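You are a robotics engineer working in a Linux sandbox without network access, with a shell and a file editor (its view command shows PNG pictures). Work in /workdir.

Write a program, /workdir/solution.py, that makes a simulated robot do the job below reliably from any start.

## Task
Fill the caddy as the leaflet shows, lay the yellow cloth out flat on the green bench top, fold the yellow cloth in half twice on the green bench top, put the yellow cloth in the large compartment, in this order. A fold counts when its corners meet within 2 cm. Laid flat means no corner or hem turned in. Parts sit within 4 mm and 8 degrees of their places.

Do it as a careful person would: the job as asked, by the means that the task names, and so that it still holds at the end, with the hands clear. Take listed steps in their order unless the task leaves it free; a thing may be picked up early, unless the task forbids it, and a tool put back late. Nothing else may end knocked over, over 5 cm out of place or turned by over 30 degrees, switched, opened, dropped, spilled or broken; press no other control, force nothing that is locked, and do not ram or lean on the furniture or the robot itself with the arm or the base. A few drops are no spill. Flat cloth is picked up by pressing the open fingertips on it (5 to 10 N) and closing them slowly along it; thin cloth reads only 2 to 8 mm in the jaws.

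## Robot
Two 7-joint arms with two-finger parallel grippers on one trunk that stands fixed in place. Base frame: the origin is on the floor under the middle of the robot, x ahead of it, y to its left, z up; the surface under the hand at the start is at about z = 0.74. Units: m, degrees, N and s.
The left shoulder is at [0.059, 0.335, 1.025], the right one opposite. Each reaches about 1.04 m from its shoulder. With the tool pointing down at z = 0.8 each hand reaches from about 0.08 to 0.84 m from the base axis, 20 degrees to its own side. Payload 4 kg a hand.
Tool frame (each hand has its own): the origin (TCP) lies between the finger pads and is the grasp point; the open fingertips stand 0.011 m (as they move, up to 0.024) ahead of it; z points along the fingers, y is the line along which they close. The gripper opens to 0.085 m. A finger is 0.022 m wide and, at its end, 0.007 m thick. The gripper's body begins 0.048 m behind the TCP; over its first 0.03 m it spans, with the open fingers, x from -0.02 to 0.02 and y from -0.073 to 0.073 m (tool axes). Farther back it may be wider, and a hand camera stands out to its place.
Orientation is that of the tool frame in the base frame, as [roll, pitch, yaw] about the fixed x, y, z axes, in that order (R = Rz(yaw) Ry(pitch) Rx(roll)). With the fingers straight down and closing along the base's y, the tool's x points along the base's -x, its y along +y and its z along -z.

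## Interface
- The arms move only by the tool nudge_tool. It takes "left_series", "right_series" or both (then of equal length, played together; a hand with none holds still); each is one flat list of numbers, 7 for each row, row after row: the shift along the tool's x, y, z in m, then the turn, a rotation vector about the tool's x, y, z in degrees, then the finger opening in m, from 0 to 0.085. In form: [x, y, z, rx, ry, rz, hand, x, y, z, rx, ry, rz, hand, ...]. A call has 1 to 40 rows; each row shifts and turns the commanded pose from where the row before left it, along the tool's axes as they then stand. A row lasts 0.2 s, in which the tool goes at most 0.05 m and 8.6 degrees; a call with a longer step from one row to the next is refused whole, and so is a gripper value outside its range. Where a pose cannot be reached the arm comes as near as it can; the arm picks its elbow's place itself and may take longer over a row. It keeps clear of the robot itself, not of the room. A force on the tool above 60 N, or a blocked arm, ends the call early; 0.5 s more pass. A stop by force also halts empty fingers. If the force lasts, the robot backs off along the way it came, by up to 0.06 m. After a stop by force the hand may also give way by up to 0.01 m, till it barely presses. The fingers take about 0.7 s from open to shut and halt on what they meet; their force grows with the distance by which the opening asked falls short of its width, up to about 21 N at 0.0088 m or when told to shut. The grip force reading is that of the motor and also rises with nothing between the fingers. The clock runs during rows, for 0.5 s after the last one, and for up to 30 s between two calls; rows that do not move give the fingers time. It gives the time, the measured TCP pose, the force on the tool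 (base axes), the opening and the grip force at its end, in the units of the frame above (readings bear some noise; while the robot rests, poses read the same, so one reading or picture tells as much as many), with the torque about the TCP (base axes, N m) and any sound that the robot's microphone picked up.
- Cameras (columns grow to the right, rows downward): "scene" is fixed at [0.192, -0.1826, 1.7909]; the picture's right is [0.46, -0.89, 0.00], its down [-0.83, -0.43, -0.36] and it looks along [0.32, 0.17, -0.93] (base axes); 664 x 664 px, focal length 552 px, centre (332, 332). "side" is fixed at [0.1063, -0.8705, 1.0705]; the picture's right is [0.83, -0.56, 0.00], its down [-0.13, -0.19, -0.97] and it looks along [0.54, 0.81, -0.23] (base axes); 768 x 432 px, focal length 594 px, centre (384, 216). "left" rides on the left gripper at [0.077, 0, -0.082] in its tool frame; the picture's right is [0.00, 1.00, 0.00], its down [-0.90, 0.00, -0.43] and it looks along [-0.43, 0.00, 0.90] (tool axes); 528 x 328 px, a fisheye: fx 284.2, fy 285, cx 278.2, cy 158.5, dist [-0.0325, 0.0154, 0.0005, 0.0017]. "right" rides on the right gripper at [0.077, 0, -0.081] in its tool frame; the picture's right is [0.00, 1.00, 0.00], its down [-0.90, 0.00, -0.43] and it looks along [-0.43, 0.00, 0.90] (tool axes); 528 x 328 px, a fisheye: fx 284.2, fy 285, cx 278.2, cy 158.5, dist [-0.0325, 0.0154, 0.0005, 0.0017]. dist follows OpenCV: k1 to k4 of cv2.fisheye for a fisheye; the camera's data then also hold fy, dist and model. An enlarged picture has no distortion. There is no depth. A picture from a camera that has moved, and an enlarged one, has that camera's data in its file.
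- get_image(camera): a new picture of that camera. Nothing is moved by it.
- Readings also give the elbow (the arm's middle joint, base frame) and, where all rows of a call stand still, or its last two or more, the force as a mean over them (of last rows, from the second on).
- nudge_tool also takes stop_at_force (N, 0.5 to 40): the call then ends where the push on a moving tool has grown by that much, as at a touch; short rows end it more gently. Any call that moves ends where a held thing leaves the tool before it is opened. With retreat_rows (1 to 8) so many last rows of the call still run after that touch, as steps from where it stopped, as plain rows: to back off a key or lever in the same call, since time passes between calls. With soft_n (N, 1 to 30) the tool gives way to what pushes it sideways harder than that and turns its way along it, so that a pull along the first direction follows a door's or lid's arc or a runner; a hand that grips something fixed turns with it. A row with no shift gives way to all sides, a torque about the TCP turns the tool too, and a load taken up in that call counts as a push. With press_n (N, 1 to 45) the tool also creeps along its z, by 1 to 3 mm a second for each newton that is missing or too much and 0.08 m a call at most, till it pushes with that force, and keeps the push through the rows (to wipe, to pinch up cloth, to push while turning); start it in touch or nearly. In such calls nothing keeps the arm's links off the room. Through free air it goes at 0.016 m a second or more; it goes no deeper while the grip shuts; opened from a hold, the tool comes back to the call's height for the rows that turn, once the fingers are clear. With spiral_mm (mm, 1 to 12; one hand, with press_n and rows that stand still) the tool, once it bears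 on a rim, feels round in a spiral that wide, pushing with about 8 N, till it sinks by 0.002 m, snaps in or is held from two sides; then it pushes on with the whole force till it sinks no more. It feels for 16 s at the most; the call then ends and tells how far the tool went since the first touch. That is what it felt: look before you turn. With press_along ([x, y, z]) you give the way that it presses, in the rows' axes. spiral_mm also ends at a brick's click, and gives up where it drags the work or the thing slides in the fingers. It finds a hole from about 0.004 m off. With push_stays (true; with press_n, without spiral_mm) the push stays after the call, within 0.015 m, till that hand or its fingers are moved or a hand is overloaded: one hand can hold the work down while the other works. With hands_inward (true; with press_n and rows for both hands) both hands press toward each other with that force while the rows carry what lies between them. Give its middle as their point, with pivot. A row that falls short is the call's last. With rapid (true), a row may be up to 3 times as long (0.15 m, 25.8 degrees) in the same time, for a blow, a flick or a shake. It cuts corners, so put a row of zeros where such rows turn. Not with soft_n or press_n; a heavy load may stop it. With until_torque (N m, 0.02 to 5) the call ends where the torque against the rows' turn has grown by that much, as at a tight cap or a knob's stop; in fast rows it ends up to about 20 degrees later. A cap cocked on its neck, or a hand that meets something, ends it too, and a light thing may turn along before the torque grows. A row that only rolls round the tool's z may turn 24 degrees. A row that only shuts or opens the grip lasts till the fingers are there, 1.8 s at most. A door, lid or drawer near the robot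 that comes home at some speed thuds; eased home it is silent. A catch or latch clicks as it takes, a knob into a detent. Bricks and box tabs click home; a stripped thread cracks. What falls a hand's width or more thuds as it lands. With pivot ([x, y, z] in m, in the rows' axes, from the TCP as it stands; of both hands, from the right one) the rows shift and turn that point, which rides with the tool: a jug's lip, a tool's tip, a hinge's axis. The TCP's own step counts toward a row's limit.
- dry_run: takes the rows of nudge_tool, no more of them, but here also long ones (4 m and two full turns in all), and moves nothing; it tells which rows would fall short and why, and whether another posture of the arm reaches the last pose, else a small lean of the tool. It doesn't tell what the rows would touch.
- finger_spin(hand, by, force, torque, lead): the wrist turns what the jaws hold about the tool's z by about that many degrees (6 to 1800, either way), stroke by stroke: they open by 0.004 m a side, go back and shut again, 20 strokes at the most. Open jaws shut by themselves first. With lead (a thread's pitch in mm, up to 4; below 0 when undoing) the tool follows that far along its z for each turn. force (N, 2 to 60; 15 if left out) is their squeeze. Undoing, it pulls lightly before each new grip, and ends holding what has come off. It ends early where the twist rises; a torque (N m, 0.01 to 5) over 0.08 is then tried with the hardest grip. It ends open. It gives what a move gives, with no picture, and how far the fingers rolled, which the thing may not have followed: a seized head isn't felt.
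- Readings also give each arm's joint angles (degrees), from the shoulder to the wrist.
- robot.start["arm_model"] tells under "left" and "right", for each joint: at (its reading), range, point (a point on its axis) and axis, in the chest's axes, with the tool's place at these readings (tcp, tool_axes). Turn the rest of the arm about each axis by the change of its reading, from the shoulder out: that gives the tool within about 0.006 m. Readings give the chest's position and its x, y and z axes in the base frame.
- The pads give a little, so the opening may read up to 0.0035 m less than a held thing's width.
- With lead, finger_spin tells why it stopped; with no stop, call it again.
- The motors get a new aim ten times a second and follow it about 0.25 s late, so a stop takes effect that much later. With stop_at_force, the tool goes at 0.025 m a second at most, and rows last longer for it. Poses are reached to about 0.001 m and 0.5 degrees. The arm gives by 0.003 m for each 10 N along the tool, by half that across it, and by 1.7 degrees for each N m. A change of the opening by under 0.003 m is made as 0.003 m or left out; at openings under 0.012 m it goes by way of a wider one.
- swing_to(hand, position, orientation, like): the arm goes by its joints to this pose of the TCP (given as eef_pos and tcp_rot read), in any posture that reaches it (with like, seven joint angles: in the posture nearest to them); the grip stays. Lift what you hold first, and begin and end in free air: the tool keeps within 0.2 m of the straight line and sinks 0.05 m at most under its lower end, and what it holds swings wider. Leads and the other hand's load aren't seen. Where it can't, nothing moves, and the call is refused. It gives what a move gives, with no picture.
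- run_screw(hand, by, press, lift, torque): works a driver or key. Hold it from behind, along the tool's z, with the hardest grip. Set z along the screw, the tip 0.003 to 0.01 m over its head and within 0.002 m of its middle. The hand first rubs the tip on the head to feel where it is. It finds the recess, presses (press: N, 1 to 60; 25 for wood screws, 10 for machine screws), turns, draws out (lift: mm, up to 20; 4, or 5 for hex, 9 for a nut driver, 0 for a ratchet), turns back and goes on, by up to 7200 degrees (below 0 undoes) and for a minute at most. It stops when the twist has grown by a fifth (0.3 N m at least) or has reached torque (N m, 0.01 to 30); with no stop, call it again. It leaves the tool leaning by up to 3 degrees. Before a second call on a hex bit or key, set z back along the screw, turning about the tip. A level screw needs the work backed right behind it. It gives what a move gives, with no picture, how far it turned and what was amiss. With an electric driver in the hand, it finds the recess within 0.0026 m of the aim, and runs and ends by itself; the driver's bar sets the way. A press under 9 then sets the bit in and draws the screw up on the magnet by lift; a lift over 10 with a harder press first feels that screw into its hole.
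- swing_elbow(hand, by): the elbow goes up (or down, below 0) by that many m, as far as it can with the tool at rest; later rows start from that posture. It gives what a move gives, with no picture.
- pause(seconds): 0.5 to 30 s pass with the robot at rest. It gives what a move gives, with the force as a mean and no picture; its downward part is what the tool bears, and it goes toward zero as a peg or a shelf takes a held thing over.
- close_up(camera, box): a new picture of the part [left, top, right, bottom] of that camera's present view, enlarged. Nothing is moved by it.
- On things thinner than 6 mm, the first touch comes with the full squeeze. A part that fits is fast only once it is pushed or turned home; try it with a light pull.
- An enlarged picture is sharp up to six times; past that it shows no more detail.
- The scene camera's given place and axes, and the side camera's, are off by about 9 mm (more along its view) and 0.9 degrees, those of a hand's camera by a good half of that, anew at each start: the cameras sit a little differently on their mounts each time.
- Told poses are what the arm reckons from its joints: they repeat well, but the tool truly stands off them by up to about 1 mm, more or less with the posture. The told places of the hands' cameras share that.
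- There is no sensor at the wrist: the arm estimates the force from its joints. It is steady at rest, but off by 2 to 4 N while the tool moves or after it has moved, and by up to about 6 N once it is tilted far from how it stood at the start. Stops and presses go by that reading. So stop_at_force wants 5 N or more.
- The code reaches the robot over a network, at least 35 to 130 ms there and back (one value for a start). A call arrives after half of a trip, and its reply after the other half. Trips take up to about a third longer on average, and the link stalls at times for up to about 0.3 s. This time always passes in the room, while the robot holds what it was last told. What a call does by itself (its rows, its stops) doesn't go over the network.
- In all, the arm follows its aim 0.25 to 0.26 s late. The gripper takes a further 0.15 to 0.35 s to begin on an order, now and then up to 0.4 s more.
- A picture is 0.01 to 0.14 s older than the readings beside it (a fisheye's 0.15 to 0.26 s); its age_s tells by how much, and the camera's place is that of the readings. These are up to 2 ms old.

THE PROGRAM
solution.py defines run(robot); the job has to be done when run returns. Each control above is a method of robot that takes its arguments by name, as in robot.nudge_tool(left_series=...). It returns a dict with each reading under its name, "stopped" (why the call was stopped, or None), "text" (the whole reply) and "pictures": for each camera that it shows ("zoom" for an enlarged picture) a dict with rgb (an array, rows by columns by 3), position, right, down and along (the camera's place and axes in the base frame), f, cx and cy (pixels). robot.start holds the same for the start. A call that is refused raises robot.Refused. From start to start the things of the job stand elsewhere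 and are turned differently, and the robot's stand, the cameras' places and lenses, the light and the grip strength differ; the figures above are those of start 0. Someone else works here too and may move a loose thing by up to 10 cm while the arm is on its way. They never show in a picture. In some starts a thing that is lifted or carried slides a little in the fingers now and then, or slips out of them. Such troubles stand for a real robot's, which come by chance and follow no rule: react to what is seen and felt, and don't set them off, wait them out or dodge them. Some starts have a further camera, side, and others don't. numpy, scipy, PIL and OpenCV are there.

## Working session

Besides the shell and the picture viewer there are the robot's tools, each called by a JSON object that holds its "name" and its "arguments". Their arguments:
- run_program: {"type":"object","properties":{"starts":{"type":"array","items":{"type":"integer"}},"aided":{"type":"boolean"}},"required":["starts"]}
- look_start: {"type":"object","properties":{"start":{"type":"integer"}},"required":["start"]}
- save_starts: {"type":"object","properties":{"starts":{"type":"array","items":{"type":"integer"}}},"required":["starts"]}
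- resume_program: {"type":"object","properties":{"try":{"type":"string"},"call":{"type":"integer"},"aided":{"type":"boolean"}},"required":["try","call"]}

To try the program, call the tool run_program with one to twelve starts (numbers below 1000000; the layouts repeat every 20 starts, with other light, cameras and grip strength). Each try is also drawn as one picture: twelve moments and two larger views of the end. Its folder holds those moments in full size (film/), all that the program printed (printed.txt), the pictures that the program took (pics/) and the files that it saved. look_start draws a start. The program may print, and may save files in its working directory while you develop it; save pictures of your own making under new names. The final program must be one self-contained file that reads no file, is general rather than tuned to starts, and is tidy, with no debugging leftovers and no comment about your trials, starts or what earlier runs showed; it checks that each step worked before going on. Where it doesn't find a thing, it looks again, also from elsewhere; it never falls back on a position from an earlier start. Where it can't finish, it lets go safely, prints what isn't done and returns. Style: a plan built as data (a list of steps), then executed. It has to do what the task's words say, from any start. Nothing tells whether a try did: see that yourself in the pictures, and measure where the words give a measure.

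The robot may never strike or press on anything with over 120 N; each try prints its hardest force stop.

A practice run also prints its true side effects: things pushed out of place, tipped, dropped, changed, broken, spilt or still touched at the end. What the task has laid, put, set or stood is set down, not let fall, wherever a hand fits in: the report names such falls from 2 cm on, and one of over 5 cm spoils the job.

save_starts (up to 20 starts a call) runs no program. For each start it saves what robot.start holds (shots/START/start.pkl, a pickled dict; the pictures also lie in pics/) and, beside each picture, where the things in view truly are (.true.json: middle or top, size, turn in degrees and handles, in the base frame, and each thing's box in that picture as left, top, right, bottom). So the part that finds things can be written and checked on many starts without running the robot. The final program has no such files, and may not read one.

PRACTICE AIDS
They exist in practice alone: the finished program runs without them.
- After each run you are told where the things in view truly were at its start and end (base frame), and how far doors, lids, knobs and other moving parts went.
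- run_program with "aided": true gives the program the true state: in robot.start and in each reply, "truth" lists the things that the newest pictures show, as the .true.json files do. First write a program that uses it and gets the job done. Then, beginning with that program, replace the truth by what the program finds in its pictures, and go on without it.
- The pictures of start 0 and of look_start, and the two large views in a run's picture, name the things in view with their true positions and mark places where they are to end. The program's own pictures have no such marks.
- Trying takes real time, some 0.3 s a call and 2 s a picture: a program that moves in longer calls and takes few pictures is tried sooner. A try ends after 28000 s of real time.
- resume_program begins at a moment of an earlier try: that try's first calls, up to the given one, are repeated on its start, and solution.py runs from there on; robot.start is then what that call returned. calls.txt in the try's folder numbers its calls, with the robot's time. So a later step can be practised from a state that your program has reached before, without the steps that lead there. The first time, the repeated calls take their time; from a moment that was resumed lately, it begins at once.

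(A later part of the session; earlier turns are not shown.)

{"name": "run_program", "arguments": {"starts": [100,101,102,103,104,105,106,107,108,109,110,111], "aided": true}}

```text
start 100: the program ran to its end; ended at 190 s after 93 calls; force stops 0; side effects: none; picture: runs/119_start100/film.png
truly, at the start (base frame, m): wooden caddy middle [0.602, -0.34, 0.755], turned 97.0 degrees; divider middle [0.385, 0.171, 0.758], turned -89.0 degrees; cream shoe brush middle [0.63, -0.097, 0.759], turned 122.0 degrees; black shoe brush middle [0.472, 0.231, 0.759], turned -76.0 degrees; round dauber middle [0.569, 0.365, 0.758], turned 64.0 degrees; red wax tin middle [0.533, 0.113, 0.752], turned -120.0 degrees; yellow cloth middle [0.663, 0.229, 0.763], its own corners [[0.652, 0.242, 0.741], [0.665, 0.139, 0.741], [0.658, 0.328, 0.757], [0.635, 0.34, 0.741]], 21% lying open; green bench top top [0.68, -0.1, 0.74], turned -90.0 degrees; large compartment top [0.544, -0.348, 0.746], turned 97.0 degrees
truly, at the end (base frame, m): wooden caddy middle [0.602, -0.34, 0.755], turned 97.0 degrees; divider middle [0.385, 0.171, 0.758], turned -89.0 degrees; cream shoe brush middle [0.695, -0.359, 0.765], turned -83.0 degrees; black shoe brush middle [0.472, 0.231, 0.759], turned -76.0 degrees; round dauber middle [0.569, 0.365, 0.758], turned 64.0 degrees; red wax tin middle [0.533, 0.113, 0.752], turned -120.0 degrees; yellow cloth middle [0.663, 0.229, 0.763], its own corners [[0.652, 0.242, 0.741], [0.665, 0.139, 0.741], [0.658, 0.328, 0.757], [0.635, 0.34, 0.741]], 21% lying open; green bench top top [0.68, -0.1, 0.74], turned -90.0 degrees; large compartment top [0.544, -0.348, 0.746], turned 97.0 degrees; shoe care set leaflet middle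 [0.909, -0.103, 0.873], turned -89.0 degrees
cream brush: dropped on purpose

start 101: the program ran to its end; ended at 297 s after 129 calls; force stops 0; side effects: none; picture: runs/119_start101/film.png
truly, at the start (base frame, m): wooden caddy middle [0.545, -0.225, 0.755], turned -17.0 degrees; divider middle [0.344, 0.277, 0.758], turned -97.0 degrees; cream shoe brush middle [0.54, 0.05, 0.759], turned 87.0 degrees; black shoe brush middle [0.375, 0.109, 0.759], turned 164.0 degrees; round dauber middle [0.487, 0.207, 0.758], turned 11.0 degrees; red wax tin middle [0.355, 0.504, 0.752], turned -139.0 degrees; yellow cloth middle [0.608, 0.293, 0.762], its own corners [[0.59, 0.291, 0.741], [0.63, 0.202, 0.742], [0.544, 0.363, 0.753], [0.584, 0.399, 0.742]], 18% lying open; green bench top top [0.63, 0.0, 0.74], turned -90.0 degrees; large compartment top [0.562, -0.168, 0.746], turned -17.0 degrees; shoe care set leaflet middle [0.824, 0.038, 0.873], turned -88.0 degrees
truly, at the end (base frame, m): wooden caddy middle [0.545, -0.226, 0.755], turned -17.0 degrees; divider middle [0.344, 0.277, 0.758], turned -97.0 degrees; cream shoe brush middle [0.54, 0.05, 0.759], turned 87.0 degrees; black shoe brush middle [0.477, -0.352, 0.765], turned 163.0 degrees; round dauber middle [0.487, 0.207, 0.758], turned 11.0 degrees; red wax tin middle [0.355, 0.504, 0.752], turned -139.0 degrees; yellow cloth middle [0.608, 0.293, 0.762], its own corners [[0.59, 0.291, 0.741], [0.63, 0.202, 0.742], [0.544, 0.363, 0.753], [0.584, 0.399, 0.742]], 18% lying open; green bench top top [0.63, 0.0, 0.74], turned -90.0 degrees; large compartment top [0.562, -0.169, 0.746], turned -17.0 degrees
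black brush: dropped on purpose

start 102: the program ran to its end; ended at 200 s after 93 calls; force stops 0; side effects: none; picture: runs/119_start102/film.png
truly, at the start (base frame, m): wooden caddy middle [0.426, -0.244, 0.755], turned 64.0 degrees; divider middle [0.369, 0.212, 0.758], turned -70.0 degrees; cream shoe brush middle [0.225, 0.081, 0.759], turned -91.0 degrees; black shoe brush middle [0.323, 0.056, 0.759], turned -178.0 degrees; round dauber middle [0.47, 0.406, 0.758], turned -27.0 degrees; red wax tin middle [0.274, 0.501, 0.752], turned 154.0 degrees; yellow cloth middle [0.497, 0.27, 0.757], its own corners [[0.524, 0.268, 0.741], [0.511, 0.145, 0.746], [0.447, 0.297, 0.753], [0.545, 0.389, 0.741]], 22% lying open; green bench top top [0.53, 0.0, 0.74], turned -90.0 degrees; large compartment top [0.373, -0.219, 0.746], turned 64.0 degrees; shoe care set leaflet middle [0.753, -0.013, 0.873], turned -91.0 degrees
truly, at the end (base frame, m): wooden caddy middle [0.426, -0.245, 0.755], turned 64.0 degrees; divider middle [0.369, 0.212, 0.758], turned -70.0 degrees; cream shoe brush middle [0.225, 0.081, 0.759], turned -91.0 degrees; black shoe brush middle [0.323, 0.056, 0.759], turned -178.0 degrees; round dauber middle [0.536, -0.223, 0.764], turned 7.0 degrees; red wax tin middle [0.274, 0.501, 0.752], turned 154.0 degrees; yellow cloth middle [0.497, 0.27, 0.756], its own corners [[0.525, 0.267, 0.741], [0.511, 0.145, 0.747], [0.447, 0.297, 0.754], [0.546, 0.389, 0.741]], 22% lying open; green bench top top [0.53, 0.0, 0.74], turned -90.0 degrees; large compartment top [0.373, -0.219, 0.746], turned 64.0 degrees; shoe care set leaflet middle [0.753, -0.013, 0.873], turned -91.0 degrees
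dauber: dropped on purpose

start 103: the program ran to its end; ended at 298 s after 132 calls; force stops 0; side effects: none; picture: runs/119_start103/film.png
truly, at the start (base frame, m): wooden caddy middle [0.516, -0.3, 0.755], turned 158.0 degrees; divider middle [0.319, 0.284, 0.758], turned -90.0 degrees; cream shoe brush middle [0.546, 0.038, 0.759], turned 131.0 degrees; black shoe brush middle [0.368, -0.038, 0.759], turned -179.0 degrees; round dauber middle [0.454, 0.315, 0.758], turned 78.0 degrees; red wax tin middle [0.361, 0.136, 0.752], turned -157.0 degrees; yellow cloth middle [0.606, 0.237, 0.759], its own corners [[0.608, 0.243, 0.741], [0.596, 0.123, 0.744], [0.642, 0.346, 0.762], [0.615, 0.354, 0.742]], 22% lying open; green bench top top [0.63, 0.0, 0.74], turned -90.0 degrees; large compartment top [0.494, -0.354, 0.746], turned 158.0 degrees; shoe care set leaflet middle [0.835, -0.065, 0.873], turned -88.0 degrees
truly, at the end (base frame, m): wooden caddy middle [0.516, -0.299, 0.755], turned 158.0 degrees; divider middle [0.319, 0.284, 0.758], turned -90.0 degrees; cream shoe brush middle [0.547, 0.039, 0.759], turned 129.0 degrees; black shoe brush middle [0.368, -0.038, 0.759], turned -179.0 degrees; round dauber middle [0.486, -0.19, 0.764], turned 40.0 degrees; red wax tin middle [0.361, 0.136, 0.752], turned -157.0 degrees; yellow cloth middle [0.606, 0.237, 0.759], its own corners [[0.608, 0.243, 0.741], [0.596, 0.123, 0.744], [0.642, 0.346, 0.762], [0.615, 0.354, 0.742]], 22% lying open; green bench top top [0.63, 0.0, 0.74], turned -90.0 degrees; large compartment top [0.494, -0.354, 0.746], turned 158.0 degrees; shoe care set leaflet middle [0.835, -0.065, 0.873], turned -88.0 degrees
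dauber: dropped on purpose

start 104: the program ran to its end; ended at 119 s after 57 calls; force stops 0; side effects: none; picture: runs/119_start104/film.png
truly, at the start (base frame, m): wooden caddy middle [0.527, -0.278, 0.755], turned -108.0 degrees; divider middle [0.335, 0.296, 0.758], turned -75.0 degrees; cream shoe brush middle [0.571, 0.109, 0.759], turned -140.0 degrees; black shoe brush middle [0.465, -0.034, 0.759], turned -154.0 degrees; round dauber middle [0.42, 0.352, 0.758], turned 33.0 degrees; red wax tin middle [0.488, 0.202, 0.752], turned 8.0 degrees; yellow cloth middle [0.638, 0.288, 0.759], its own corners [[0.618, 0.305, 0.741], [0.627, 0.179, 0.743], [0.754, 0.353, 0.749], [0.637, 0.409, 0.742]], 24% lying open; green bench top top [0.63, 0.0, 0.74], turned -90.0 degrees; large compartment top [0.583, -0.297, 0.746], turned -108.0 degrees; shoe care set leaflet middle [0.85, -0.01, 0.873], turned -91.0 degrees
truly, at the end (base frame, m): wooden caddy middle [0.527, -0.278, 0.755], turned -108.0 degrees; divider middle [0.335, 0.296, 0.758], turned -75.0 degrees; cream shoe brush middle [0.571, 0.109, 0.759], turned -140.0 degrees; black shoe brush middle [0.465, -0.034, 0.759], turned -154.0 degrees; round dauber middle [0.42, 0.352, 0.758], turned 33.0 degrees; red wax tin middle [0.419, 0.049, 0.752], turned 9.0 degrees; yellow cloth middle [0.638, 0.288, 0.759], its own corners [[0.618, 0.305, 0.741], [0.627, 0.179, 0.743], [0.754, 0.353, 0.749], [0.637, 0.409, 0.742]], 24% lying open; green bench top top [0.63, 0.0, 0.74], turned -90.0 degrees; large compartment top [0.583, -0.297, 0.746], turned -108.0 degrees; shoe care set leaflet middle [0.85, -0.01, 0.873], turned -91.0 degrees
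red tin: dropped on purpose

start 105: the program ran to its end; ended at 265 s after 101 calls; force stops 0; side effects: none; picture: runs/119_start105/film.png
truly, at the start (base frame, m): wooden caddy middle [0.418, -0.523, 0.755], turned -146.0 degrees; divider middle [0.271, 0.152, 0.758], turned -96.0 degrees; cream shoe brush middle [0.409, -0.051, 0.759], turned 18.0 degrees; black shoe brush middle [0.399, 0.128, 0.759], turned 69.0 degrees; round dauber middle [0.237, -0.037, 0.758], turned 106.0 degrees; red wax tin middle [0.269, 0.315, 0.752], turned 5.0 degrees; yellow cloth middle [0.506, 0.152, 0.761], its own corners [[0.505, 0.169, 0.741], [0.49, 0.051, 0.743], [0.631, 0.133, 0.741], [0.509, 0.293, 0.742]], 28% lying open; green bench top top [0.53, -0.15, 0.74], turned -90.0 degrees; large compartment top [0.451, -0.571, 0.746], turned -146.0 degrees; shoe care set leaflet middle [0.748, -0.258, 0.873], turned -91.0 degrees
truly, at the end (base frame, m): wooden caddy middle [0.42, -0.523, 0.755], turned -146.0 degrees; divider middle [0.271, 0.152, 0.758], turned -96.0 degrees; cream shoe brush middle [0.409, -0.051, 0.759], turned 18.0 degrees; black shoe brush middle [0.399, 0.128, 0.759], turned 69.0 degrees; round dauber middle [0.237, -0.037, 0.758], turned 106.0 degrees; red wax tin middle [0.285, -0.447, 0.758], turned 128.0 degrees; yellow cloth middle [0.506, 0.152, 0.761], its own corners [[0.505, 0.169, 0.741], [0.49, 0.051, 0.743], [0.631, 0.133, 0.741], [0.509, 0.293, 0.742]], 28% lying open; green bench top top [0.53, -0.15, 0.74], turned -90.0 degrees; large compartment top [0.453, -0.572, 0.746], turned -146.0 degrees
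red tin: dropped on purpose

start 106: the program ran to its end; ended at 229 s after 105 calls; force stops 0; side effects: none; picture: runs/119_start106/film.png
truly, at the start (base frame, m): wooden caddy middle [0.641, -0.393, 0.755], turned -4.0 degrees; divider middle [0.452, 0.17, 0.758], turned -109.0 degrees; cream shoe brush middle [0.583, 0.347, 0.759], turned -99.0 degrees; black shoe brush middle [0.701, -0.064, 0.759], turned -90.0 degrees; round dauber middle [0.623, 0.014, 0.758], turned 81.0 degrees; red wax tin middle [0.419, 0.379, 0.752], turned 139.0 degrees; yellow cloth middle [0.674, 0.166, 0.763], its own corners [[0.662, 0.178, 0.741], [0.679, 0.072, 0.742], [0.612, 0.201, 0.741], [0.651, 0.269, 0.742]], 19% lying open; green bench top top [0.68, -0.1, 0.74], turned -90.0 degrees; large compartment top [0.646, -0.334, 0.746], turned -4.0 degrees; shoe care set leaflet middle [0.885, -0.139, 0.873], turned -89.0 degrees
truly, at the end (base frame, m): wooden caddy middle [0.643, -0.397, 0.755], turned -4.0 degrees; divider middle [0.64, -0.449, 0.764], turned 176.0 degrees; cream shoe brush middle [0.583, 0.347, 0.759], turned -99.0 degrees; black shoe brush middle [0.701, -0.064, 0.759], turned -90.0 degrees; round dauber middle [0.623, 0.014, 0.758], turned 81.0 degrees; red wax tin middle [0.419, 0.379, 0.752], turned 139.0 degrees; yellow cloth middle [0.674, 0.166, 0.763], its own corners [[0.662, 0.178, 0.741], [0.679, 0.072, 0.742], [0.612, 0.201, 0.741], [0.651, 0.269, 0.742]], 19% lying open; green bench top top [0.68, -0.1, 0.74], turned -90.0 degrees; large compartment top [0.647, -0.338, 0.746], turned -4.0 degrees; shoe care set leaflet middle [0.885, -0.139, 0.873], turned -89.0 degrees
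divider: dropped on purpose

start 107: the program ran to its end; ended at 166 s after 79 calls; force stops 0; side effects: none; picture: runs/119_start107/film.png
truly, at the start (base frame, m): wooden caddy middle [0.634, -0.155, 0.755], turned 9.0 degrees; divider middle [0.409, 0.334, 0.758], turned -89.0 degrees; cream shoe brush middle [0.526, 0.324, 0.759], turned -16.0 degrees; black shoe brush middle [0.636, 0.492, 0.759], turned 177.0 degrees; round dauber middle [0.547, 0.156, 0.758], turned -104.0 degrees; red wax tin middle [0.359, 0.349, 0.752], turned 160.0 degrees; yellow cloth middle [0.661, 0.291, 0.762], its own corners [[0.645, 0.314, 0.741], [0.663, 0.199, 0.742], [0.606, 0.305, 0.756], [0.615, 0.393, 0.741]], 19% lying open; green bench top top [0.68, 0.05, 0.74], turned -90.0 degrees; large compartment top [0.625, -0.097, 0.746], turned 9.0 degrees
truly, at the end (base frame, m): wooden caddy middle [0.635, -0.157, 0.755], turned 9.0 degrees; divider middle [0.643, -0.208, 0.764], turned -171.0 degrees; cream shoe brush middle [0.526, 0.324, 0.759], turned -16.0 degrees; black shoe brush middle [0.636, 0.492, 0.759], turned 177.0 degrees; round dauber middle [0.547, 0.156, 0.758], turned -104.0 degrees; red wax tin middle [0.359, 0.349, 0.752], turned 160.0 degrees; yellow cloth middle [0.661, 0.291, 0.762], its own corners [[0.645, 0.314, 0.741], [0.663, 0.199, 0.742], [0.606, 0.305, 0.756], [0.615, 0.393, 0.741]], 19% lying open; green bench top top [0.68, 0.05, 0.74], turned -90.0 degrees; large compartment top [0.626, -0.099, 0.746], turned 9.0 degrees; shoe care set leaflet middle [0.913, -0.028, 0.873], turned -89.0 degrees
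divider: dropped on purpose

start 108: the program ran to its end; ended at 555 s after 218 calls; force stops 0; side effects: none; picture: runs/119_start108/film.png
truly, at the start (base frame, m): wooden caddy middle [0.454, -0.221, 0.755], turned -34.0 degrees; divider middle [0.306, 0.202, 0.758], turned -70.0 degrees; cream shoe brush middle [0.483, 0.067, 0.759], turned -59.0 degrees; black shoe brush middle [0.39, 0.103, 0.759], turned 93.0 degrees; round dauber middle [0.381, 0.452, 0.758], turned 146.0 degrees; red wax tin middle [0.56, 0.465, 0.752], turned -69.0 degrees; yellow cloth middle [0.538, 0.288, 0.759], its own corners [[0.518, 0.305, 0.741], [0.527, 0.179, 0.743], [0.653, 0.353, 0.749], [0.537, 0.409, 0.742]], 24% lying open; green bench top top [0.53, 0.0, 0.74], turned -90.0 degrees; large compartment top [0.487, -0.172, 0.746], turned -34.0 degrees; shoe care set leaflet middle [0.759, 0.0, 0.873], turned -90.0 degrees
truly, at the end (base frame, m): wooden caddy middle [0.454, -0.221, 0.755], turned -34.0 degrees; divider middle [0.306, 0.202, 0.758], turned -70.0 degrees; cream shoe brush middle [0.483, 0.067, 0.759], turned -59.0 degrees; black shoe brush middle [0.39, 0.103, 0.759], turned 93.0 degrees; round dauber middle [0.462, -0.332, 0.764], turned 40.0 degrees; red wax tin middle [0.56, 0.465, 0.752], turned -69.0 degrees; yellow cloth middle [0.538, 0.288, 0.759], its own corners [[0.518, 0.305, 0.741], [0.527, 0.179, 0.743], [0.653, 0.353, 0.749], [0.537, 0.409, 0.742]], 24% lying open; green bench top top [0.53, 0.0, 0.74], turned -90.0 degrees; large compartment top [0.486, -0.172, 0.746], turned -34.0 degrees; shoe care set leaflet middle [0.759, 0.0, 0.873], turned -90.0 degrees
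dauber: dropped on purpose
dauber: it slipped out of the fingers

start 109: the program ran to its end; ended at 210 s after 94 calls; force stops 0; side effects: none; picture: runs/119_start109/film.png
truly, at the start (base frame, m): wooden caddy middle [0.527, -0.234, 0.755], turned 147.0 degrees; divider middle [0.389, 0.277, 0.758], turned -109.0 degrees; cream shoe brush middle [0.551, 0.116, 0.759], turned 174.0 degrees; black shoe brush middle [0.48, 0.384, 0.759], turned -89.0 degrees; round dauber middle [0.349, 0.03, 0.758], turned 6.0 degrees; red wax tin middle [0.516, 0.484, 0.752], turned 22.0 degrees; yellow cloth middle [0.638, 0.288, 0.759], its own corners [[0.618, 0.305, 0.741], [0.627, 0.179, 0.743], [0.753, 0.353, 0.749], [0.637, 0.41, 0.742]], 24% lying open; green bench top top [0.63, 0.0, 0.74], turned -90.0 degrees; large compartment top [0.495, -0.284, 0.746], turned 147.0 degrees
truly, at the end (base frame, m): wooden caddy middle [0.529, -0.229, 0.755], turned 147.0 degrees; divider middle [0.389, 0.277, 0.758], turned -109.0 degrees; cream shoe brush middle [0.551, 0.116, 0.759], turned 174.0 degrees; black shoe brush middle [0.629, -0.127, 0.765], turned -33.0 degrees; round dauber middle [0.349, 0.03, 0.758], turned 6.0 degrees; red wax tin middle [0.516, 0.484, 0.752], turned 22.0 degrees; yellow cloth middle [0.638, 0.288, 0.759], its own corners [[0.618, 0.305, 0.741], [0.627, 0.179, 0.743], [0.753, 0.353, 0.749], [0.637, 0.41, 0.742]], 24% lying open; green bench top top [0.63, 0.0, 0.74], turned -90.0 degrees; large compartment top [0.497, -0.279, 0.746], turned 147.0 degrees; shoe care set leaflet middle [0.86, 0.053, 0.873], turned -92.0 degrees
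black brush: dropped on purpose

start 110: the program ran to its end; ended at 196 s after 100 calls; force stops 0; side effects: none; picture: runs/119_start110/film.png
truly, at the start (base frame, m): wooden caddy middle [0.669, -0.366, 0.755], turned 106.0 degrees; divider middle [0.5, 0.29, 0.758], turned -91.0 degrees; cream shoe brush middle [0.653, 0.084, 0.759], turned -56.0 degrees; black shoe brush middle [0.427, 0.089, 0.759], turned 68.0 degrees; round dauber middle [0.449, 0.325, 0.758], turned -161.0 degrees; red wax tin middle [0.375, 0.386, 0.752], turned -176.0 degrees; yellow cloth middle [0.633, 0.39, 0.76], its own corners [[0.624, 0.398, 0.741], [0.639, 0.264, 0.742], [0.581, 0.394, 0.755], [0.59, 0.495, 0.741]], 23% lying open; green bench top top [0.68, 0.05, 0.74], turned -90.0 degrees; large compartment top [0.612, -0.382, 0.746], turned 106.0 degrees; shoe care set leaflet middle [0.86, 0.042, 0.873], turned -102.0 degrees
truly, at the end (base frame, m): wooden caddy middle [0.666, -0.366, 0.755], turned 106.0 degrees; divider middle [0.5, 0.29, 0.758], turned -91.0 degrees; cream shoe brush middle [0.761, -0.371, 0.765], turned 106.0 degrees; black shoe brush middle [0.427, 0.089, 0.759], turned 68.0 degrees; round dauber middle [0.449, 0.325, 0.758], turned -161.0 degrees; red wax tin middle [0.375, 0.386, 0.752], turned -176.0 degrees; yellow cloth middle [0.635, 0.391, 0.754], its own corners [[0.622, 0.398, 0.741], [0.644, 0.262, 0.742], [0.581, 0.404, 0.755], [0.59, 0.495, 0.741]], 25% lying open; green bench top top [0.68, 0.05, 0.74], turned -90.0 degrees; large compartment top [0.61, -0.382, 0.746], turned 106.0 degrees; shoe care set leaflet middle [0.86, 0.042, 0.873], turned -102.0 degrees
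cream brush: dropped on purpose
cream brush: it is not where it was

start 111: the program ran to its end; ended at 316 s after 133 calls; force stops 0; side effects: none; picture: runs/119_start111/film.png
truly, at the start (base frame, m): wooden caddy middle [0.471, -0.528, 0.755], turned 65.0 degrees; divider middle [0.266, 0.101, 0.758], turned -99.0 degrees; cream shoe brush middle [0.426, -0.169, 0.759], turned -79.0 degrees; black shoe brush middle [0.305, -0.064, 0.759], turned -12.0 degrees; round dauber middle [0.44, 0.214, 0.758], turned 63.0 degrees; red wax tin middle [0.48, 0.025, 0.752], turned -126.0 degrees; yellow cloth middle [0.55, 0.234, 0.76], its own corners [[0.534, 0.249, 0.741], [0.546, 0.14, 0.742], [0.53, 0.33, 0.76], [0.524, 0.332, 0.741]], 19% lying open; green bench top top [0.53, -0.1, 0.74], turned -90.0 degrees; large compartment top [0.417, -0.503, 0.746], turned 65.0 degrees; shoe care set leaflet middle [0.723, -0.061, 0.873], turned -99.0 degrees
truly, at the end (base frame, m): wooden caddy middle [0.47, -0.528, 0.755], turned 65.0 degrees; divider middle [0.266, 0.101, 0.758], turned -99.0 degrees; cream shoe brush middle [0.426, -0.169, 0.759], turned -79.0 degrees; black shoe brush middle [0.305, -0.064, 0.759], turned -12.0 degrees; round dauber middle [0.44, 0.214, 0.758], turned 63.0 degrees; red wax tin middle [0.626, -0.524, 0.758], turned -174.0 degrees; yellow cloth middle [0.552, 0.236, 0.759], its own corners [[0.534, 0.249, 0.741], [0.546, 0.14, 0.742], [0.531, 0.331, 0.759], [0.523, 0.332, 0.741]], 20% lying open; green bench top top [0.53, -0.1, 0.74], turned -90.0 degrees; large compartment top [0.417, -0.503, 0.746], turned 65.0 degrees
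red tin: dropped on purpose
red tin: the fingers did not get hold of it
```

```bash
cd /workdir; for d in runs/119_*; do echo "== $d"; grep -v -E "hover|pre |caddy \(|picked|set |foot" $d/log.txt | sed -E "s/'box'.*//; s/'name': //; s/'size': \[[^]]*\],//" | cut -c1-190; done
```

```text
== runs/119_start100
[0] SCEN 0 cream brush side
[40] examine cream brush 1.0 ([-1.7, 0.1], -0.3) ([-2.7, 0.4], -2.0)
[65] MISHAP cream brush dropped on purpose
[76] REC in caddy? 0.22 -0.016 ([15.7, 417.8], 7.0)
[107]   make_out [(1, 179, np.float64(0.55), 0.88), (2, 179, np.float64(0.43), 0.54), (0, 179, np.float64(0.49), 0.43), (1, 359, np.float64(0.44), 0.14)]
[107]   make_out [(2, 90, np.float64(0.31), 0.0), (1, 270, 0.0, 0.0), (1, 90, 0.0, 0.0), (0, 90, 0.0, 0.0)]
[107] REC inspect 1 0.55 0.88 ([-1.1, 1.9], 0.1) 95
[107] REC move 50 0.0 [0.48 0.  ] 0
[114] REC take right 0 0.0 0.019 0.07200000000000001 short -0.002
[117]   width 0.0387
[144]   make_out [(0, 180, np.float64(1.0), 0.88), (1, 180, np.float64(0.81), 0.53), (1, 359, np.float64(0.85), 0.49), (2, 179, np.float64(0.68), 0.14)]
[144]   make_out [(2, 92, np.float64(0.33), 0.0), (1, 270, 0.0, 0.0), (1, 90, 0.0, 0.0), (0, 90, 0.0, 0.0)]
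[144] REC inspect 0 1.0 0.88 ([-0.1, 1.2], -0.3) 0
[155] examine cream brush 1.0 ([1.1, -1.0], -0.2) ([-0.9, -0.7], 0.0)
[190] DONE
== runs/119_start101
[0] SCEN 1 black brush over
[41] examine black brush 0.96 ([-0.2, 0.4], -0.3) ([-1.5, 1.1], -4.0)
[72]   relax right [ 81. -48.  83.  96.  47.  92.  70.]
[84]   make_out [(1, 40, np.float64(0.5), 0.9), (0, 40, np.float64(0.45), 0.46), (2, 43, np.float64(0.38), 0.46), (1, 224, np.float64(0.49), 0.03)]
[84] REC inspect 1 0.5 0.9 ([-1.4, 0.0], -2.6) 95
[84] REC move -60 0.0 [0.39 0.  ] 225
[98] REC take right 0 0.0 0.019 0.07200000000000001 short 0.001
[101]   width 0.038
[116] MISHAP black brush dropped on purpose
[123] REC in caddy? 0.07 -0.018 ([280.7, -327.7], -64.0)
[157]   make_out [(2, 46, np.float64(1.0), 0.79), (1, 226, np.float64(0.4), 0.46), (1, 46, np.float64(0.44), 0.37), (0, 46, np.float64(0.49), 0.02)]
[157] REC inspect 2 1.0 0.79 ([-0.6, -1.0], -0.2) 180
[157] REC move 50 0.0 [0.39 0.  ] 45
[171] REC take right 0 0.0 0.022 0.069 short -0.002
[173]   width 0.0348
[202]   make_out [(1, 225, np.float64(0.87), 0.91), (0, 45, np.float64(0.46), 0.48), (2, 45, np.float64(0.42), 0.45), (1, 45, np.float64(0.42), 0.03)]
[202] REC inspect 1 0.87 0.91 ([0.5, 1.4], -0.1) 95
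[202] REC move 50 0.0 [0.39 0.  ] 225
[215] REC take right 0 0.0 0.019 0.07200000000000001 short -0.002
[218]   width 0.038
[236]   relax right [ 80. -35.  96.  96.  36.  81.  82.]
[247]   make_out [(0, 44, np.float64(0.95), 0.94), (1, 44, np.float64(0.74), 0.49), (1, 224, np.float64(0.75), 0.47), (2, 42, np.float64(0.46), 0.04)]
[247] REC inspect 0 0.95 0.94 ([-0.2, -1.2], -0.4) 0
[250]   make_out [(0, 44, np.float64(0.94), 0.94), (1, 44, np.float64(0.74), 0.48), (1, 224, np.float64(0.72), 0.48), (2, 44, np.float64(0.43), 0.04)]
[250] REC inspect 0 0.94 0.94 ([-0.4, -0.8], -0.4) 0
[260] examine black brush 0.94 ([1.1, -0.3], -0.4) ([-2.9, -0.0], -4.0)
[297] DONE
== runs/119_start102
[0] SCEN 2 dauber side
[44] examine dauber 0.86 ([0.7, -0.3], 0) ([-3.5, 2.0], 0)
[71] MISHAP dauber dropped on purpose
[76]   relax left [-94.  32. -76.  94.  32.  79.  85.]
[83] REC in caddy? 0.27 -0.013 ([142.2, 345.8], 0)
[118]   make_out [(1, 363, np.float64(0.93), 0.84), (1, 363, np.float64(0.91), 0.84), (1, 363, np.float64(0.91), 0.84), (1, 265, np.float64(0.59), 0.6)]
[118] REC inspect 1 0.93 0.84 ([0.0, 0.5], 0) 93
[118] REC move 50 0.0 [0.48 0.  ] 225
[133] REC take right 0 0.0 0.02 0.07 short 0.0
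[136]   width 0.0363
[147]   unreachable? right [ 0.5275 -0.0477  0.8097] -135 [36. 36.]
[157]   make_out [(1, 173, np.float64(0.36), 0.1), (1, 173, np.float64(0.36), 0.1), (1, 172, np.float64(0.32), 0.09), (1, 364, np.float64(0.4), 0.03)]
[157]   make_out [(0, 190, np.float64(0.89), 0.89), (1, 358, np.float64(0.42), 0.58), (1, 367, np.float64(0.46), 0.56), (1, 275, np.float64(0.53), 0.52)]
[157] REC inspect 0 0.89 0.89 ([-0.2, 1.0], 0) 0
[169] examine dauber 0.91 ([0.4, -0.9], 0) ([-5.1, -1.9], 0)
[200] DONE
== runs/119_start103
[0] SCEN 3 dauber over
[45] examine dauber 0.88 ([0.6, 0.1], 0) ([-0.6, 4.6], 0)
[74]   make_out [(1, 330, np.float64(0.27), 0.0), (1, 180, np.float64(0.25), 0.0), (1, 300, np.float64(0.24), 0.0), (1, 390, np.float64(0.24), 0.0)]
[74]   make_out [(1, 330, np.float64(0.87), 0.9), (1, 330, np.float64(0.75), 0.9), (1, 330, np.float64(0.75), 0.9), (1, 252, np.float64(0.51), 0.45)]
[74]   make_out [(1, 185, np.float64(0.48), 0.0), (1, 390, 0.0, 0.0), (1, 360, 0.0, 0.0), (1, 330, 0.0, 0.0)]
[74] REC inspect 1 0.87 0.9 ([0.4, 2.2], 0) 93
[74] REC move -60 0.0 [0.42 0.06] 135
[82] REC take left 0 0.0 0.02 0.07 short -0.002
[85]   width 0.0364
[99] MISHAP dauber dropped on purpose
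[107] REC in caddy? 0.2 -0.026 ([175.5, 350.0], 0)
[141]   make_out [(1, 270, np.float64(0.17), 0.0), (1, 240, np.float64(0.15), 0.0), (1, 120, np.float64(0.15), 0.0), (1, 300, np.float64(0.14), 0.0)]
[141] REC inspect 1 0.17 0.0 ([346.9, -512.6], 0) 180
[144]   make_out [(1, 90, np.float64(0.2), 0.0), (1, 120, np.float64(0.2), 0.0), (1, 330, np.float64(0.17), 0.0), (1, 150, np.float64(0.15), 0.0)]
[144] REC inspect 1 0.2 0.0 ([-389.1, 497.8], 0) 180
[154]   make_out [(1, 120, np.float64(0.2), 0.0), (1, 150, np.float64(0.16), 0.0), (1, 90, np.float64(0.15), 0.0), (1, 360, np.float64(0.13), 0.0)]
[154] REC inspect 1 0.2 0.0 ([745.1, 134.8], 0) 180
[164]   make_out [(2, 66, np.float64(0.93), 0.97), (1, 244, np.float64(0.53), 0.55), (1, 292, np.float64(0.5), 0.57), (1, 274, np.float64(0.5), 0.56)]
[164] REC inspect 2 0.93 0.97 ([0.3, -0.6], 0) 180
[164] REC move 0.0 -68 [0.48 0.  ] 120
[179] REC take right 0 0.0 0.02 0.07 short 0.002
[182]   width 0.0356
[205]   relax right [-36.  14.  15.  96.  -4.  71. 121.]
[212]   make_out [(1, 210, np.float64(0.88), 0.91), (1, 210, np.float64(0.88), 0.91), (1, 210, np.float64(0.88), 0.91), (1, 291, np.float64(0.52), 0.64)]
[212]   make_out [(1, 353, np.float64(0.5), 0.0), (1, 354, np.float64(0.5), 0.0), (1, 354, np.float64(0.5), 0.0), (1, 185, np.float64(0.45), 0.0)]
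[212] REC inspect 1 0.88 0.91 ([-0.7, -0.4], 0) 93
[212] REC move 50 0.0 [0.48 0.  ] 225
[227] REC take right 0 0.0 0.02 0.07 short 0.0
[230]   width 0.0364
[248]   relax right [-41.  15.   8.  95.  -2.  71. 120.]
[255]   make_out [(0, 75, np.float64(0.88), 0.84), (1, 334, np.float64(0.44), 0.53), (1, 341, np.float64(0.44), 0.52), (1, 341, np.float64(0.43), 0.52)]
[255] REC inspect 0 0.88 0.84 ([-0.5, -0.3], 0) 0
[265] examine dauber 0.86 ([0.0, -0.1], 0) ([-2.3, -3.1], 0)
[298] DONE
== runs/119_start104
[0] SCEN 4 red tin side
[51] examine red tin 0.98 ([-0.9, -1.1], 0) ([1.0, -1.4], 0)
[75] MISHAP red tin dropped on purpose
[83] REC in caddy? 0.26 -0.01 ([-31.8, 458.7], 0)
[118]   make_out [(2, 90, np.float64(0.12), 0.43), (1, 420, np.float64(0.14), 0.4), (1, 360, np.float64(0.12), 0.4), (1, 300, np.float64(0.1), 0.4)]
[118] REC inspect 2 0.12 0.43 ([-420.1, 536.3], 0) 0
[118] TROUBLE no hand can take the red tin up where it lies
== runs/119_start105
[0] SCEN 5 red tin over
[57] examine red tin 0.88 ([1.1, 0.7], 0) ([0.6, -2.7], 0)
[76]   unreachable? right [ 0.5508 -0.0258  0.8272] -34 [ 52. -40.]
[80]   unreachable? right [ 0.5508 -0.0258  0.7692] -34 [ 52. -40.]
[96]   relax right [-36.  15.  15.  96. 176. -70. -58.]
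[112]   make_out [(0, 85, np.float64(0.92), 0.93), (1, 240, np.float64(0.27), 0.46), (1, 270, np.float64(0.29), 0.44), (1, 120, np.float64(0.23), 0.46)]
[112] REC inspect 0 0.92 0.93 ([0.1, -0.5], 0) 0
[112] REC move -60 0.0 [0.57 0.  ] 330
[128] REC take right 0 0.0 0.012 0.07 short 0.001
[131]   width 0.036
[147] MISHAP red tin dropped on purpose
[156] REC in caddy? 0.18 -0.013 ([442.2, -381.0], 0)
[160]   relax right [ -3.  20.  60.  97. 162. -73. -43.]
[206]   make_out [(1, 480, np.float64(0.24), 0.36), (1, 180, np.float64(0.18), 0.36), (1, 210, np.float64(0.16), 0.36), (2, 180, 0.0, 0.44)]
[206] REC inspect 1 0.24 0.36 ([525.2, -687.5], 0) 0
[218]   make_out [(0, 99, np.float64(1.0), 0.91), (1, 366, np.float64(0.31), 0.47), (1, 354, np.float64(0.31), 0.47), (1, 150, np.float64(0.26), 0.48)]
[218] REC inspect 0 1.0 0.91 ([-0.9, -0.4], 0) 0
[229] examine red tin 0.84 ([0.9, -0.5], 0) ([1.0, 1.1], 0)
[265] DONE
== runs/119_start106
[0] SCEN 6 divider side
[44] examine divider 0.94 ([1.3, 0.3], -0.4) ([8.6, 0.7], 1.0)
[75] MISHAP divider dropped on purpose
[87] REC in caddy? 0.05 -0.012 ([431.4, 120.5], -8.0)
[120]   make_out [(1, 92, np.float64(0.77), 0.76), (1, 272, np.float64(0.77), 0.67), (0, 92, np.float64(0.45), 0.82)]
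[120] REC inspect 1 0.77 0.76 ([0.5, 0.0], -0.1) 90
[120] REC hand over left 0.42 0
[126] REC take left 0 0.06 0.001 0.07 short 0.002
[129]   width 0.036
[143]   taker None [-1.11  0.54 -0.49]
[153]   relax left [-96.  36. -82.  93.  36.  82.  81.]
[181]   make_out [(0, 90, np.float64(0.94), 0.86), (1, 270, np.float64(0.47), 0.43), (1, 90, np.float64(0.45), 0.38)]
[181] REC inspect 0 0.94 0.86 ([0.3, 0.5], -0.2) 180
[191] examine divider 0.9 ([4.5, 0.6], -0.0) ([8.3, 1.5], 0.0)
[229] DONE
== runs/119_start107
[0] SCEN 7 divider caddy
[50] examine divider 0.91 ([-4.9, -0.6], 0.5) ([-5.9, 1.3], 2.0)
[75] MISHAP divider dropped on purpose
[82] REC in caddy? 0.74 -0.055 ([-7.6, 15.3], 14.0)
[82] REC move 0.0 0.0 [0.42 0.  ] 270
[90] REC take right 0 0.0 0.001 0.07 short 0.0
[93]   width 0.0075
[117]   make_out [(0, 90, np.float64(0.99), 0.78), (1, 90, np.float64(0.46), 0.25), (1, 270, np.float64(0.46), 0.12)]
[117] REC inspect 0 0.99 0.78 ([-0.3, -0.6], -0.0) 0
[128] examine divider 1.0 ([0.0, -0.7], -0.1) ([3.2, -1.1], 0.0)
[166] DONE
== runs/119_start108
[0] SCEN 8 dauber caddy
[50] examine dauber 0.86 ([-0.4, 1.1], 0) ([-3.0, 3.5], 0)
[78] MISHAP dauber dropped on purpose
[87] REC in caddy? 0.83 -0.043 ([-0.9, 9.8], 0)
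[87] REC move 0.0 0.0 [ 0.33 -0.03] 270
[97] REC take right 0 0.0 0.02 0.07 short -0.0
[100]   width 0.0304
[117]   make_out [(1, 361, np.float64(0.95), 0.82), (1, 361, np.float64(0.95), 0.82), (1, 361, np.float64(0.95), 0.82), (1, 278, np.float64(0.54), 0.63)]
[117]   make_out [(1, 185, np.float64(0.61), 0.0), (1, 358, np.float64(0.58), 0.0), (1, 185, np.float64(0.55), 0.0), (1, 356, np.float64(0.46), 0.0)]
[117] REC inspect 1 0.95 0.82 ([0.3, -1.1], 0) 94
[117] REC move 50 0.0 [ 0.33 -0.03] 45
[127] REC take right 0 0.0 0.02 0.07 short -0.003
[130]   width 0.0364
[135]   unreachable? right [ 0.307  -0.007   0.8371] 45 [-35. -35.]
[146]   unreachable? right [0.2998 0.0004 0.8481] 45 [-22. -21.]
[147]   unreachable? right [0.2998 0.0004 0.87  ] 45 [-22. -21.]
[166]   make_out [(1, 390, np.float64(0.26), 0.0), (1, 270, np.float64(0.23), 0.0), (1, 240, np.float64(0.23), 0.0), (1, 180, np.float64(0.22), 0.0)]
[166]   make_out [(2, 102, np.float64(0.93), 0.87), (1, 286, np.float64(0.53), 0.54), (1, 272, np.float64(0.59), 0.5), (1, 248, np.float64(0.53), 0.5)]
[166]   make_out [(1, 356, np.float64(0.63), 0.0), (1, 185, np.float64(0.62), 0.0), (1, 185, np.float64(0.59), 0.0), (1, 184, np.float64(0.57), 0.0)]
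[166] REC inspect 2 0.93 0.87 ([-0.7, 0.0], 0) 180
[172]   make_out [(2, 82, np.float64(0.96), 0.91), (1, 300, np.float64(0.51), 0.55), (1, 295, np.float64(0.48), 0.55), (1, 267, np.float64(0.53), 0.52)]
[172] REC inspect 2 0.96 0.91 ([-1.0, 0.1], 0) 180
[172] REC move 0.0 -68 [ 0.33 -0.03] 240
[187] REC take left 0 0.0 0.02 0.07 short 0.002
[190]   width 0.0356
[215]   relax left [ 80. -50.  78.  97.  49.  95.  66.]
[227]   make_out [(1, 330, np.float64(0.9), 0.82), (1, 330, np.float64(0.9), 0.82), (1, 330, np.float64(0.9), 0.82), (1, 235, np.float64(0.67), 0.54)]
[227]   make_out [(1, 330, np.float64(0.26), 0.0), (1, 210, np.float64(0.23), 0.0), (1, 180, np.float64(0.23), 0.0), (1, 240, np.float64(0.21), 0.0)]
[227]   make_out [(1, 357, np.float64(0.52), 0.0), (1, 184, np.float64(0.52), 0.0), (1, 184, np.float64(0.52), 0.0), (1, 354, np.float64(0.5), 0.0)]
[227] REC inspect 1 0.9 0.82 ([-0.1, -0.8], 0) 93
[227] REC move 50 0.0 [ 0.33 -0.03] 135
[242] REC take left 0 0.0 0.02 0.07 short 0.001
[245]   width 0.0364
[263]   relax left [ 80. -32. 101.  97.  32.  79.  85.]
[275]   make_out [(1, 293, np.float64(0.63), 0.64), (1, 331, np.float64(0.38), 0.68), (1, 231, np.float64(0.42), 0.61), (2, 67, np.float64(0.48), 0.55)]
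[275] REC inspect 1 0.63 0.64 ([-2.0, -3.6], 0) 45
[275] REC move 50 0.0 [ 0.33 -0.03] 135
[290] REC take left 0 0.0 0.02 0.07 short 0.001
[293]   width 0.0312
[312]   relax left [ 80. -33.  98.  96.  34.  80.  84.]
[324]   make_out [(1, 129, np.float64(0.7), 0.81), (1, 129, np.float64(0.7), 0.81), (1, 123, np.float64(0.63), 0.83), (1, 199, np.float64(0.38), 0.72)]
[324] REC inspect 1 0.7 0.81 ([-0.0, 2.0], 0) 93
[324] REC move 50 0.0 [ 0.33 -0.03] 315
[339] REC take left 0 0.0 0.02 0.07 short 0.001
[342]   width 0.0364
[401]   make_out [(1, 360, np.float64(0.22), 0.0), (1, 300, np.float64(0.21), 0.0), (1, 330, np.float64(0.21), 0.0), (1, 390, np.float64(0.2), 0.0)]
[401]   make_out [(0, -39, np.float64(0.93), 0.66), (1, 155, np.float64(0.44), 0.57), (1, 240, np.float64(0.42), 0.56), (1, 247, np.float64(0.4), 0.56)]
[401] REC inspect 0 0.93 0.66 ([-0.0, -0.3], 0) 0
[407] examine dauber 0.88 ([-0.2, -0.4], 0) ([-1.2, -2.7], 0)
[426]   ! 160 nudge_tool stopped in row 1 (right hand): the held thing left the tool; the commanded pose is now the measured one {}
[437] LOST 0.0
[437]  right pos [ 0.4637 -0.333   0.8071] h -123.2 err [0. 0. 0.] F [ 4.31 -0.11  8.22] w 0.0 q [-15.  35. -21. 113.  21.  35.  38.]
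[441] MISHAP dauber it slipped out of the fingers
[445] REC in caddy? 0.85 -0.059 ([-3.9, -2.0], 0)
[445] REC move 0.0 0.0 [ 0.33 -0.03] 270
[455] REC take right 0 0.0 0.02 0.07 short -0.004
[458]   width 0.036
[476]   make_out [(1, 448, np.float64(0.91), 0.79), (1, 448, np.float64(0.89), 0.79), (1, 448, np.float64(0.89), 0.79), (2, 189, np.float64(0.34), 0.63)]
[476]   make_out [(1, 355, np.float64(0.73), 0.0), (1, 185, np.float64(0.55), 0.0), (1, 185, np.float64(0.52), 0.0), (1, 185, np.float64(0.48), 0.0)]
[476] REC inspect 1 0.91 0.79 ([-0.7, 1.1], 0) 93
[476] REC move 50 0.0 [ 0.33 -0.03] 45
[482] REC take right 0 0.0 0.02 0.07 short -0.002
[486]   width 0.0364
[510]   make_out [(1, 330, np.float64(0.24), 0.0), (1, 360, np.float64(0.24), 0.0), (1, 240, np.float64(0.24), 0.0), (1, 420, np.float64(0.24), 0.0)]
[510]   make_out [(0, 221, np.float64(0.93), 0.75), (1, 534, np.float64(0.42), 0.62), (1, 172, np.float64(0.42), 0.6), (1, 383, np.float64(0.45), 0.57)]
[510]   make_out [(1, 185, np.float64(0.62), 0.0), (1, 356, np.float64(0.57), 0.0), (1, 184, np.float64(0.57), 0.0), (1, 356, np.float64(0.52), 0.0)]
[510] REC inspect 0 0.93 0.75 ([-0.1, 0.5], 0) 0
[513]   make_out [(1, 240, np.float64(0.26), 0.0), (1, 360, np.float64(0.22), 0.0), (1, 420, np.float64(0.22), 0.0), (1, 300, np.float64(0.2), 0.0)]
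[513]   make_out [(0, -42, np.float64(0.93), 0.67), (1, 182, np.float64(0.4), 0.75), (1, 203, np.float64(0.47), 0.69), (1, 203, np.float64(0.47), 0.69)]
[513] REC inspect 0 0.93 0.67 ([0.4, -0.2], 0) 0
[518] examine dauber 0.86 ([-0.1, -0.3], 0) ([-2.3, -3.0], 0)
[554] DONE
== runs/119_start109
[0] SCEN 9 black brush pockets
[46] examine black brush 0.99 ([-1.0, 0.2], -0.1) ([2.5, -0.5], -1.0)
[71] MISHAP black brush dropped on purpose
[80] REC in caddy? 0.82 -0.049 ([2.9, -11.0], 0.0)
[80] REC move 0.0 0.0 [0.45 0.  ] 225
[91] REC take right 0 0.0 0.019 0.07200000000000001 short 0.0
[94]   width 0.0381
[118]   make_out [(1, 45, np.float64(0.55), 0.91), (2, 45, np.float64(0.44), 0.5), (0, 45, np.float64(0.49), 0.37), (1, 225, np.float64(0.48), 0.03)]
[118] REC inspect 1 0.55 0.91 ([-2.0, 1.8], -0.2) 95
[118] REC move 50 0.0 [0.69 0.03] 90
[132] REC take right 0 0.0 0.019 0.07200000000000001 short -0.002
[135]   width 0.0381
[164]   make_out [(0, 88, np.float64(0.99), 0.91), (1, 268, np.float64(0.77), 0.45), (1, 88, np.float64(0.7), 0.47), (2, 88, np.float64(0.52), 0.03)]
[164]   make_out [(2, 60, np.float64(0.34), 0.02), (1, 236, np.float64(0.26), 0.0), (0, 56, np.float64(0.26), 0.0), (1, 56, np.float64(0.21), 0.0)]
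[164] REC inspect 0 0.99 0.91 ([-1.0, -0.2], 0.0) 0
[176] examine black brush 0.96 ([0.5, 0.0], 0.0) ([-2.0, 0.8], 2.0)
[210] DONE
== runs/119_start110
[0] SCEN 10 cream brush cloth
[47] examine cream brush 1.0 ([0.0, 1.4], -0.3) ([1.2, 2.2], -4.0)
[70] MISHAP cream brush dropped on purpose
[78] REC in caddy? 0.02 -0.006 ([576.5, 622.5], 39.0)
[111]   make_out [(0, 175, np.float64(0.31), 0.93), (1, 176, np.float64(0.31), 0.58), (1, 353, np.float64(0.32), 0.47), (2, 177, np.float64(0.25), 0.16)]
[111]   make_out [(0, 97, np.float64(0.29), 0.17), (1, 98, np.float64(0.33), 0.1), (1, 277, np.float64(0.22), 0.14), (2, 97, np.float64(0.15), 0.02)]
[111]   make_out [(0, 159, 0.0, 0.13), (1, 159, 0.0, 0.08), (1, 339, 0.0, 0.07), (2, 159, 0.0, 0.01)]
[111] REC inspect 0 0.31 0.93 ([-6.3, -5.0], -1.5) 14
[111] REC move 0.0 0.0 [ 0.48 -0.03] 45
[120] REC take left 0 0.0 0.019 0.07200000000000001 short 0.001
[122]   width 0.0357
[147]   make_out [(0, 47, np.float64(1.0), 0.86), (1, 47, np.float64(0.86), 0.46), (1, 227, np.float64(0.81), 0.44), (2, 49, np.float64(0.37), 0.11)]
[147]   make_out [(1, 270, np.float64(0.35), 0.0), (2, 90, np.float64(0.33), 0.0), (0, 90, np.float64(0.29), 0.0), (1, 90, 0.0, 0.0)]
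[147]   make_out [(2, 90, 0.0, 0.0), (1, 270, 0.0, 0.0), (1, 90, 0.0, 0.0), (0, 90, 0.0, 0.0)]
[147] REC inspect 0 1.0 0.86 ([0.7, 0.3], 0.2) 0
[150] examine cream brush 1.0 ([0.6, 0.4], 0.2) ([-0.7, 0.4], 3.0)
[153] MISHAP cream brush it is not where it was
[155]   make_out [(0, 47, np.float64(1.0), 0.86), (1, 47, np.float64(0.9), 0.5), (1, 227, np.float64(0.88), 0.47), (2, 47, np.float64(0.62), 0.1)]
[155]   make_out [(2, 90, np.float64(0.33), 0.0), (1, 270, 0.0, 0.0), (1, 90, 0.0, 0.0), (0, 90, 0.0, 0.0)]
[155] REC inspect 0 1.0 0.86 ([0.5, -0.0], 0.1) 0
[158]   make_out [(0, 47, np.float64(1.0), 0.85), (1, 47, np.float64(0.83), 0.46), (1, 227, np.float64(0.83), 0.44), (2, 49, np.float64(0.38), 0.1)]
[158] REC inspect 0 1.0 0.85 ([1.0, 0.3], 0.2) 0
[160] examine cream brush 1.0 ([1.0, 0.2], 0.2) ([-0.4, 0.3], 3.0)
[196] DONE
== runs/119_start111
[0] SCEN 11 red tin pockets
[42] examine red tin 0.94 ([0.0, 0.7], 0) ([0.9, 2.0], 0)
[66] MISHAP red tin dropped on purpose
[74] REC in caddy? 0.99 -0.034 ([-1.6, 3.7], 0)
[74] REC move 0.0 0.0 [0.48 0.  ] 240
[84] REC take right 0 0.0 0.009 0.049999999999999996 short -0.001
[87]   width 0.0348
[114]   make_out [(2, 43, np.float64(0.54), 0.56), (1, 75, np.float64(0.22), 0.31), (1, 375, np.float64(0.24), 0.3), (1, 345, np.float64(0.26), 0.29)]
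[114]   make_out [(1, 42, np.float64(0.46), 0.07), (1, 398, np.float64(0.46), 0.06), (1, 398, np.float64(0.46), 0.06), (1, 398, np.float64(0.46), 0.06)]
[114]   make_out [(1, 201, np.float64(0.25), 0.38), (1, 291, np.float64(0.2), 0.4), (1, 231, np.float64(0.19), 0.39), (1, 261, np.float64(0.18), 0.37)]
[114] REC inspect 2 0.54 0.56 ([0.4, -0.2], 0) 180
[114] REC move 0.0 -68 [0.48 0.  ] 120
[131] REC take right 0 0.0 0.008 0.07 short -0.001
[134] MISHAP red tin the fingers did not get hold of it
[139] REC in caddy? 0.23 -0.015 ([196.4, -644.4], 0)
[183]   make_out [(1, 270, np.float64(0.3), 0.38), (1, 480, np.float64(0.23), 0.39), (1, 180, np.float64(0.2), 0.4), (1, 240, np.float64(0.19), 0.39)]
[183] REC inspect 1 0.3 0.38 ([-725.0, 172.4], 0) 180
[192]   make_out [(2, 81, 0.0, 0.57), (1, 261, np.float64(0.3), 0.4), (1, 231, np.float64(0.23), 0.4), (1, 291, np.float64(0.21), 0.4)]
[192]   make_out [(2, 136, np.float64(0.54), 0.54), (1, 195, np.float64(0.33), 0.29), (1, 465, np.float64(0.3), 0.31), (1, 405, np.float64(0.27), 0.29)]
[192] REC inspect 2 0.54 0.54 ([-0.9, 0.1], 0) 180
[192] REC move 0.0 -68 [0.48 0.  ] 60
[207] REC take left 0 0.0 0.008 0.07 short 0.002
[210]   width 0.0348
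[230]   relax left [-95.  34. -79.  94.  34.  81.  82.]
[239]   make_out [(1, 147, np.float64(1.0), 0.72), (1, 147, np.float64(1.0), 0.72), (1, 147, np.float64(1.0), 0.72), (1, 147, np.float64(1.0), 0.72)]
[239]   make_out [(1, 284, np.float64(0.34), 0.35), (1, 201, np.float64(0.26), 0.37), (1, 261, np.float64(0.27), 0.35), (1, 321, np.float64(0.26), 0.34)]
[239] REC inspect 1 1.0 0.72 ([0.0, -1.7], 0) 88
[239] REC move 50 0.0 [0.48 0.  ] 180
[249] REC take left 0 0.0 0.02 0.058 short -0.001
[252]   width 0.0241
[268]   make_out [(0, 175, np.float64(0.98), 0.93), (1, 437, np.float64(0.32), 0.49), (1, 414, np.float64(0.3), 0.48), (1, 420, np.float64(0.3), 0.49)]
[268] REC inspect 0 0.98 0.93 ([-0.1, 0.7], 0) 0
[279] examine red tin 0.94 ([-0.0, 0.1], 0) ([0.5, -0.2], 0)
[316] DONE
```

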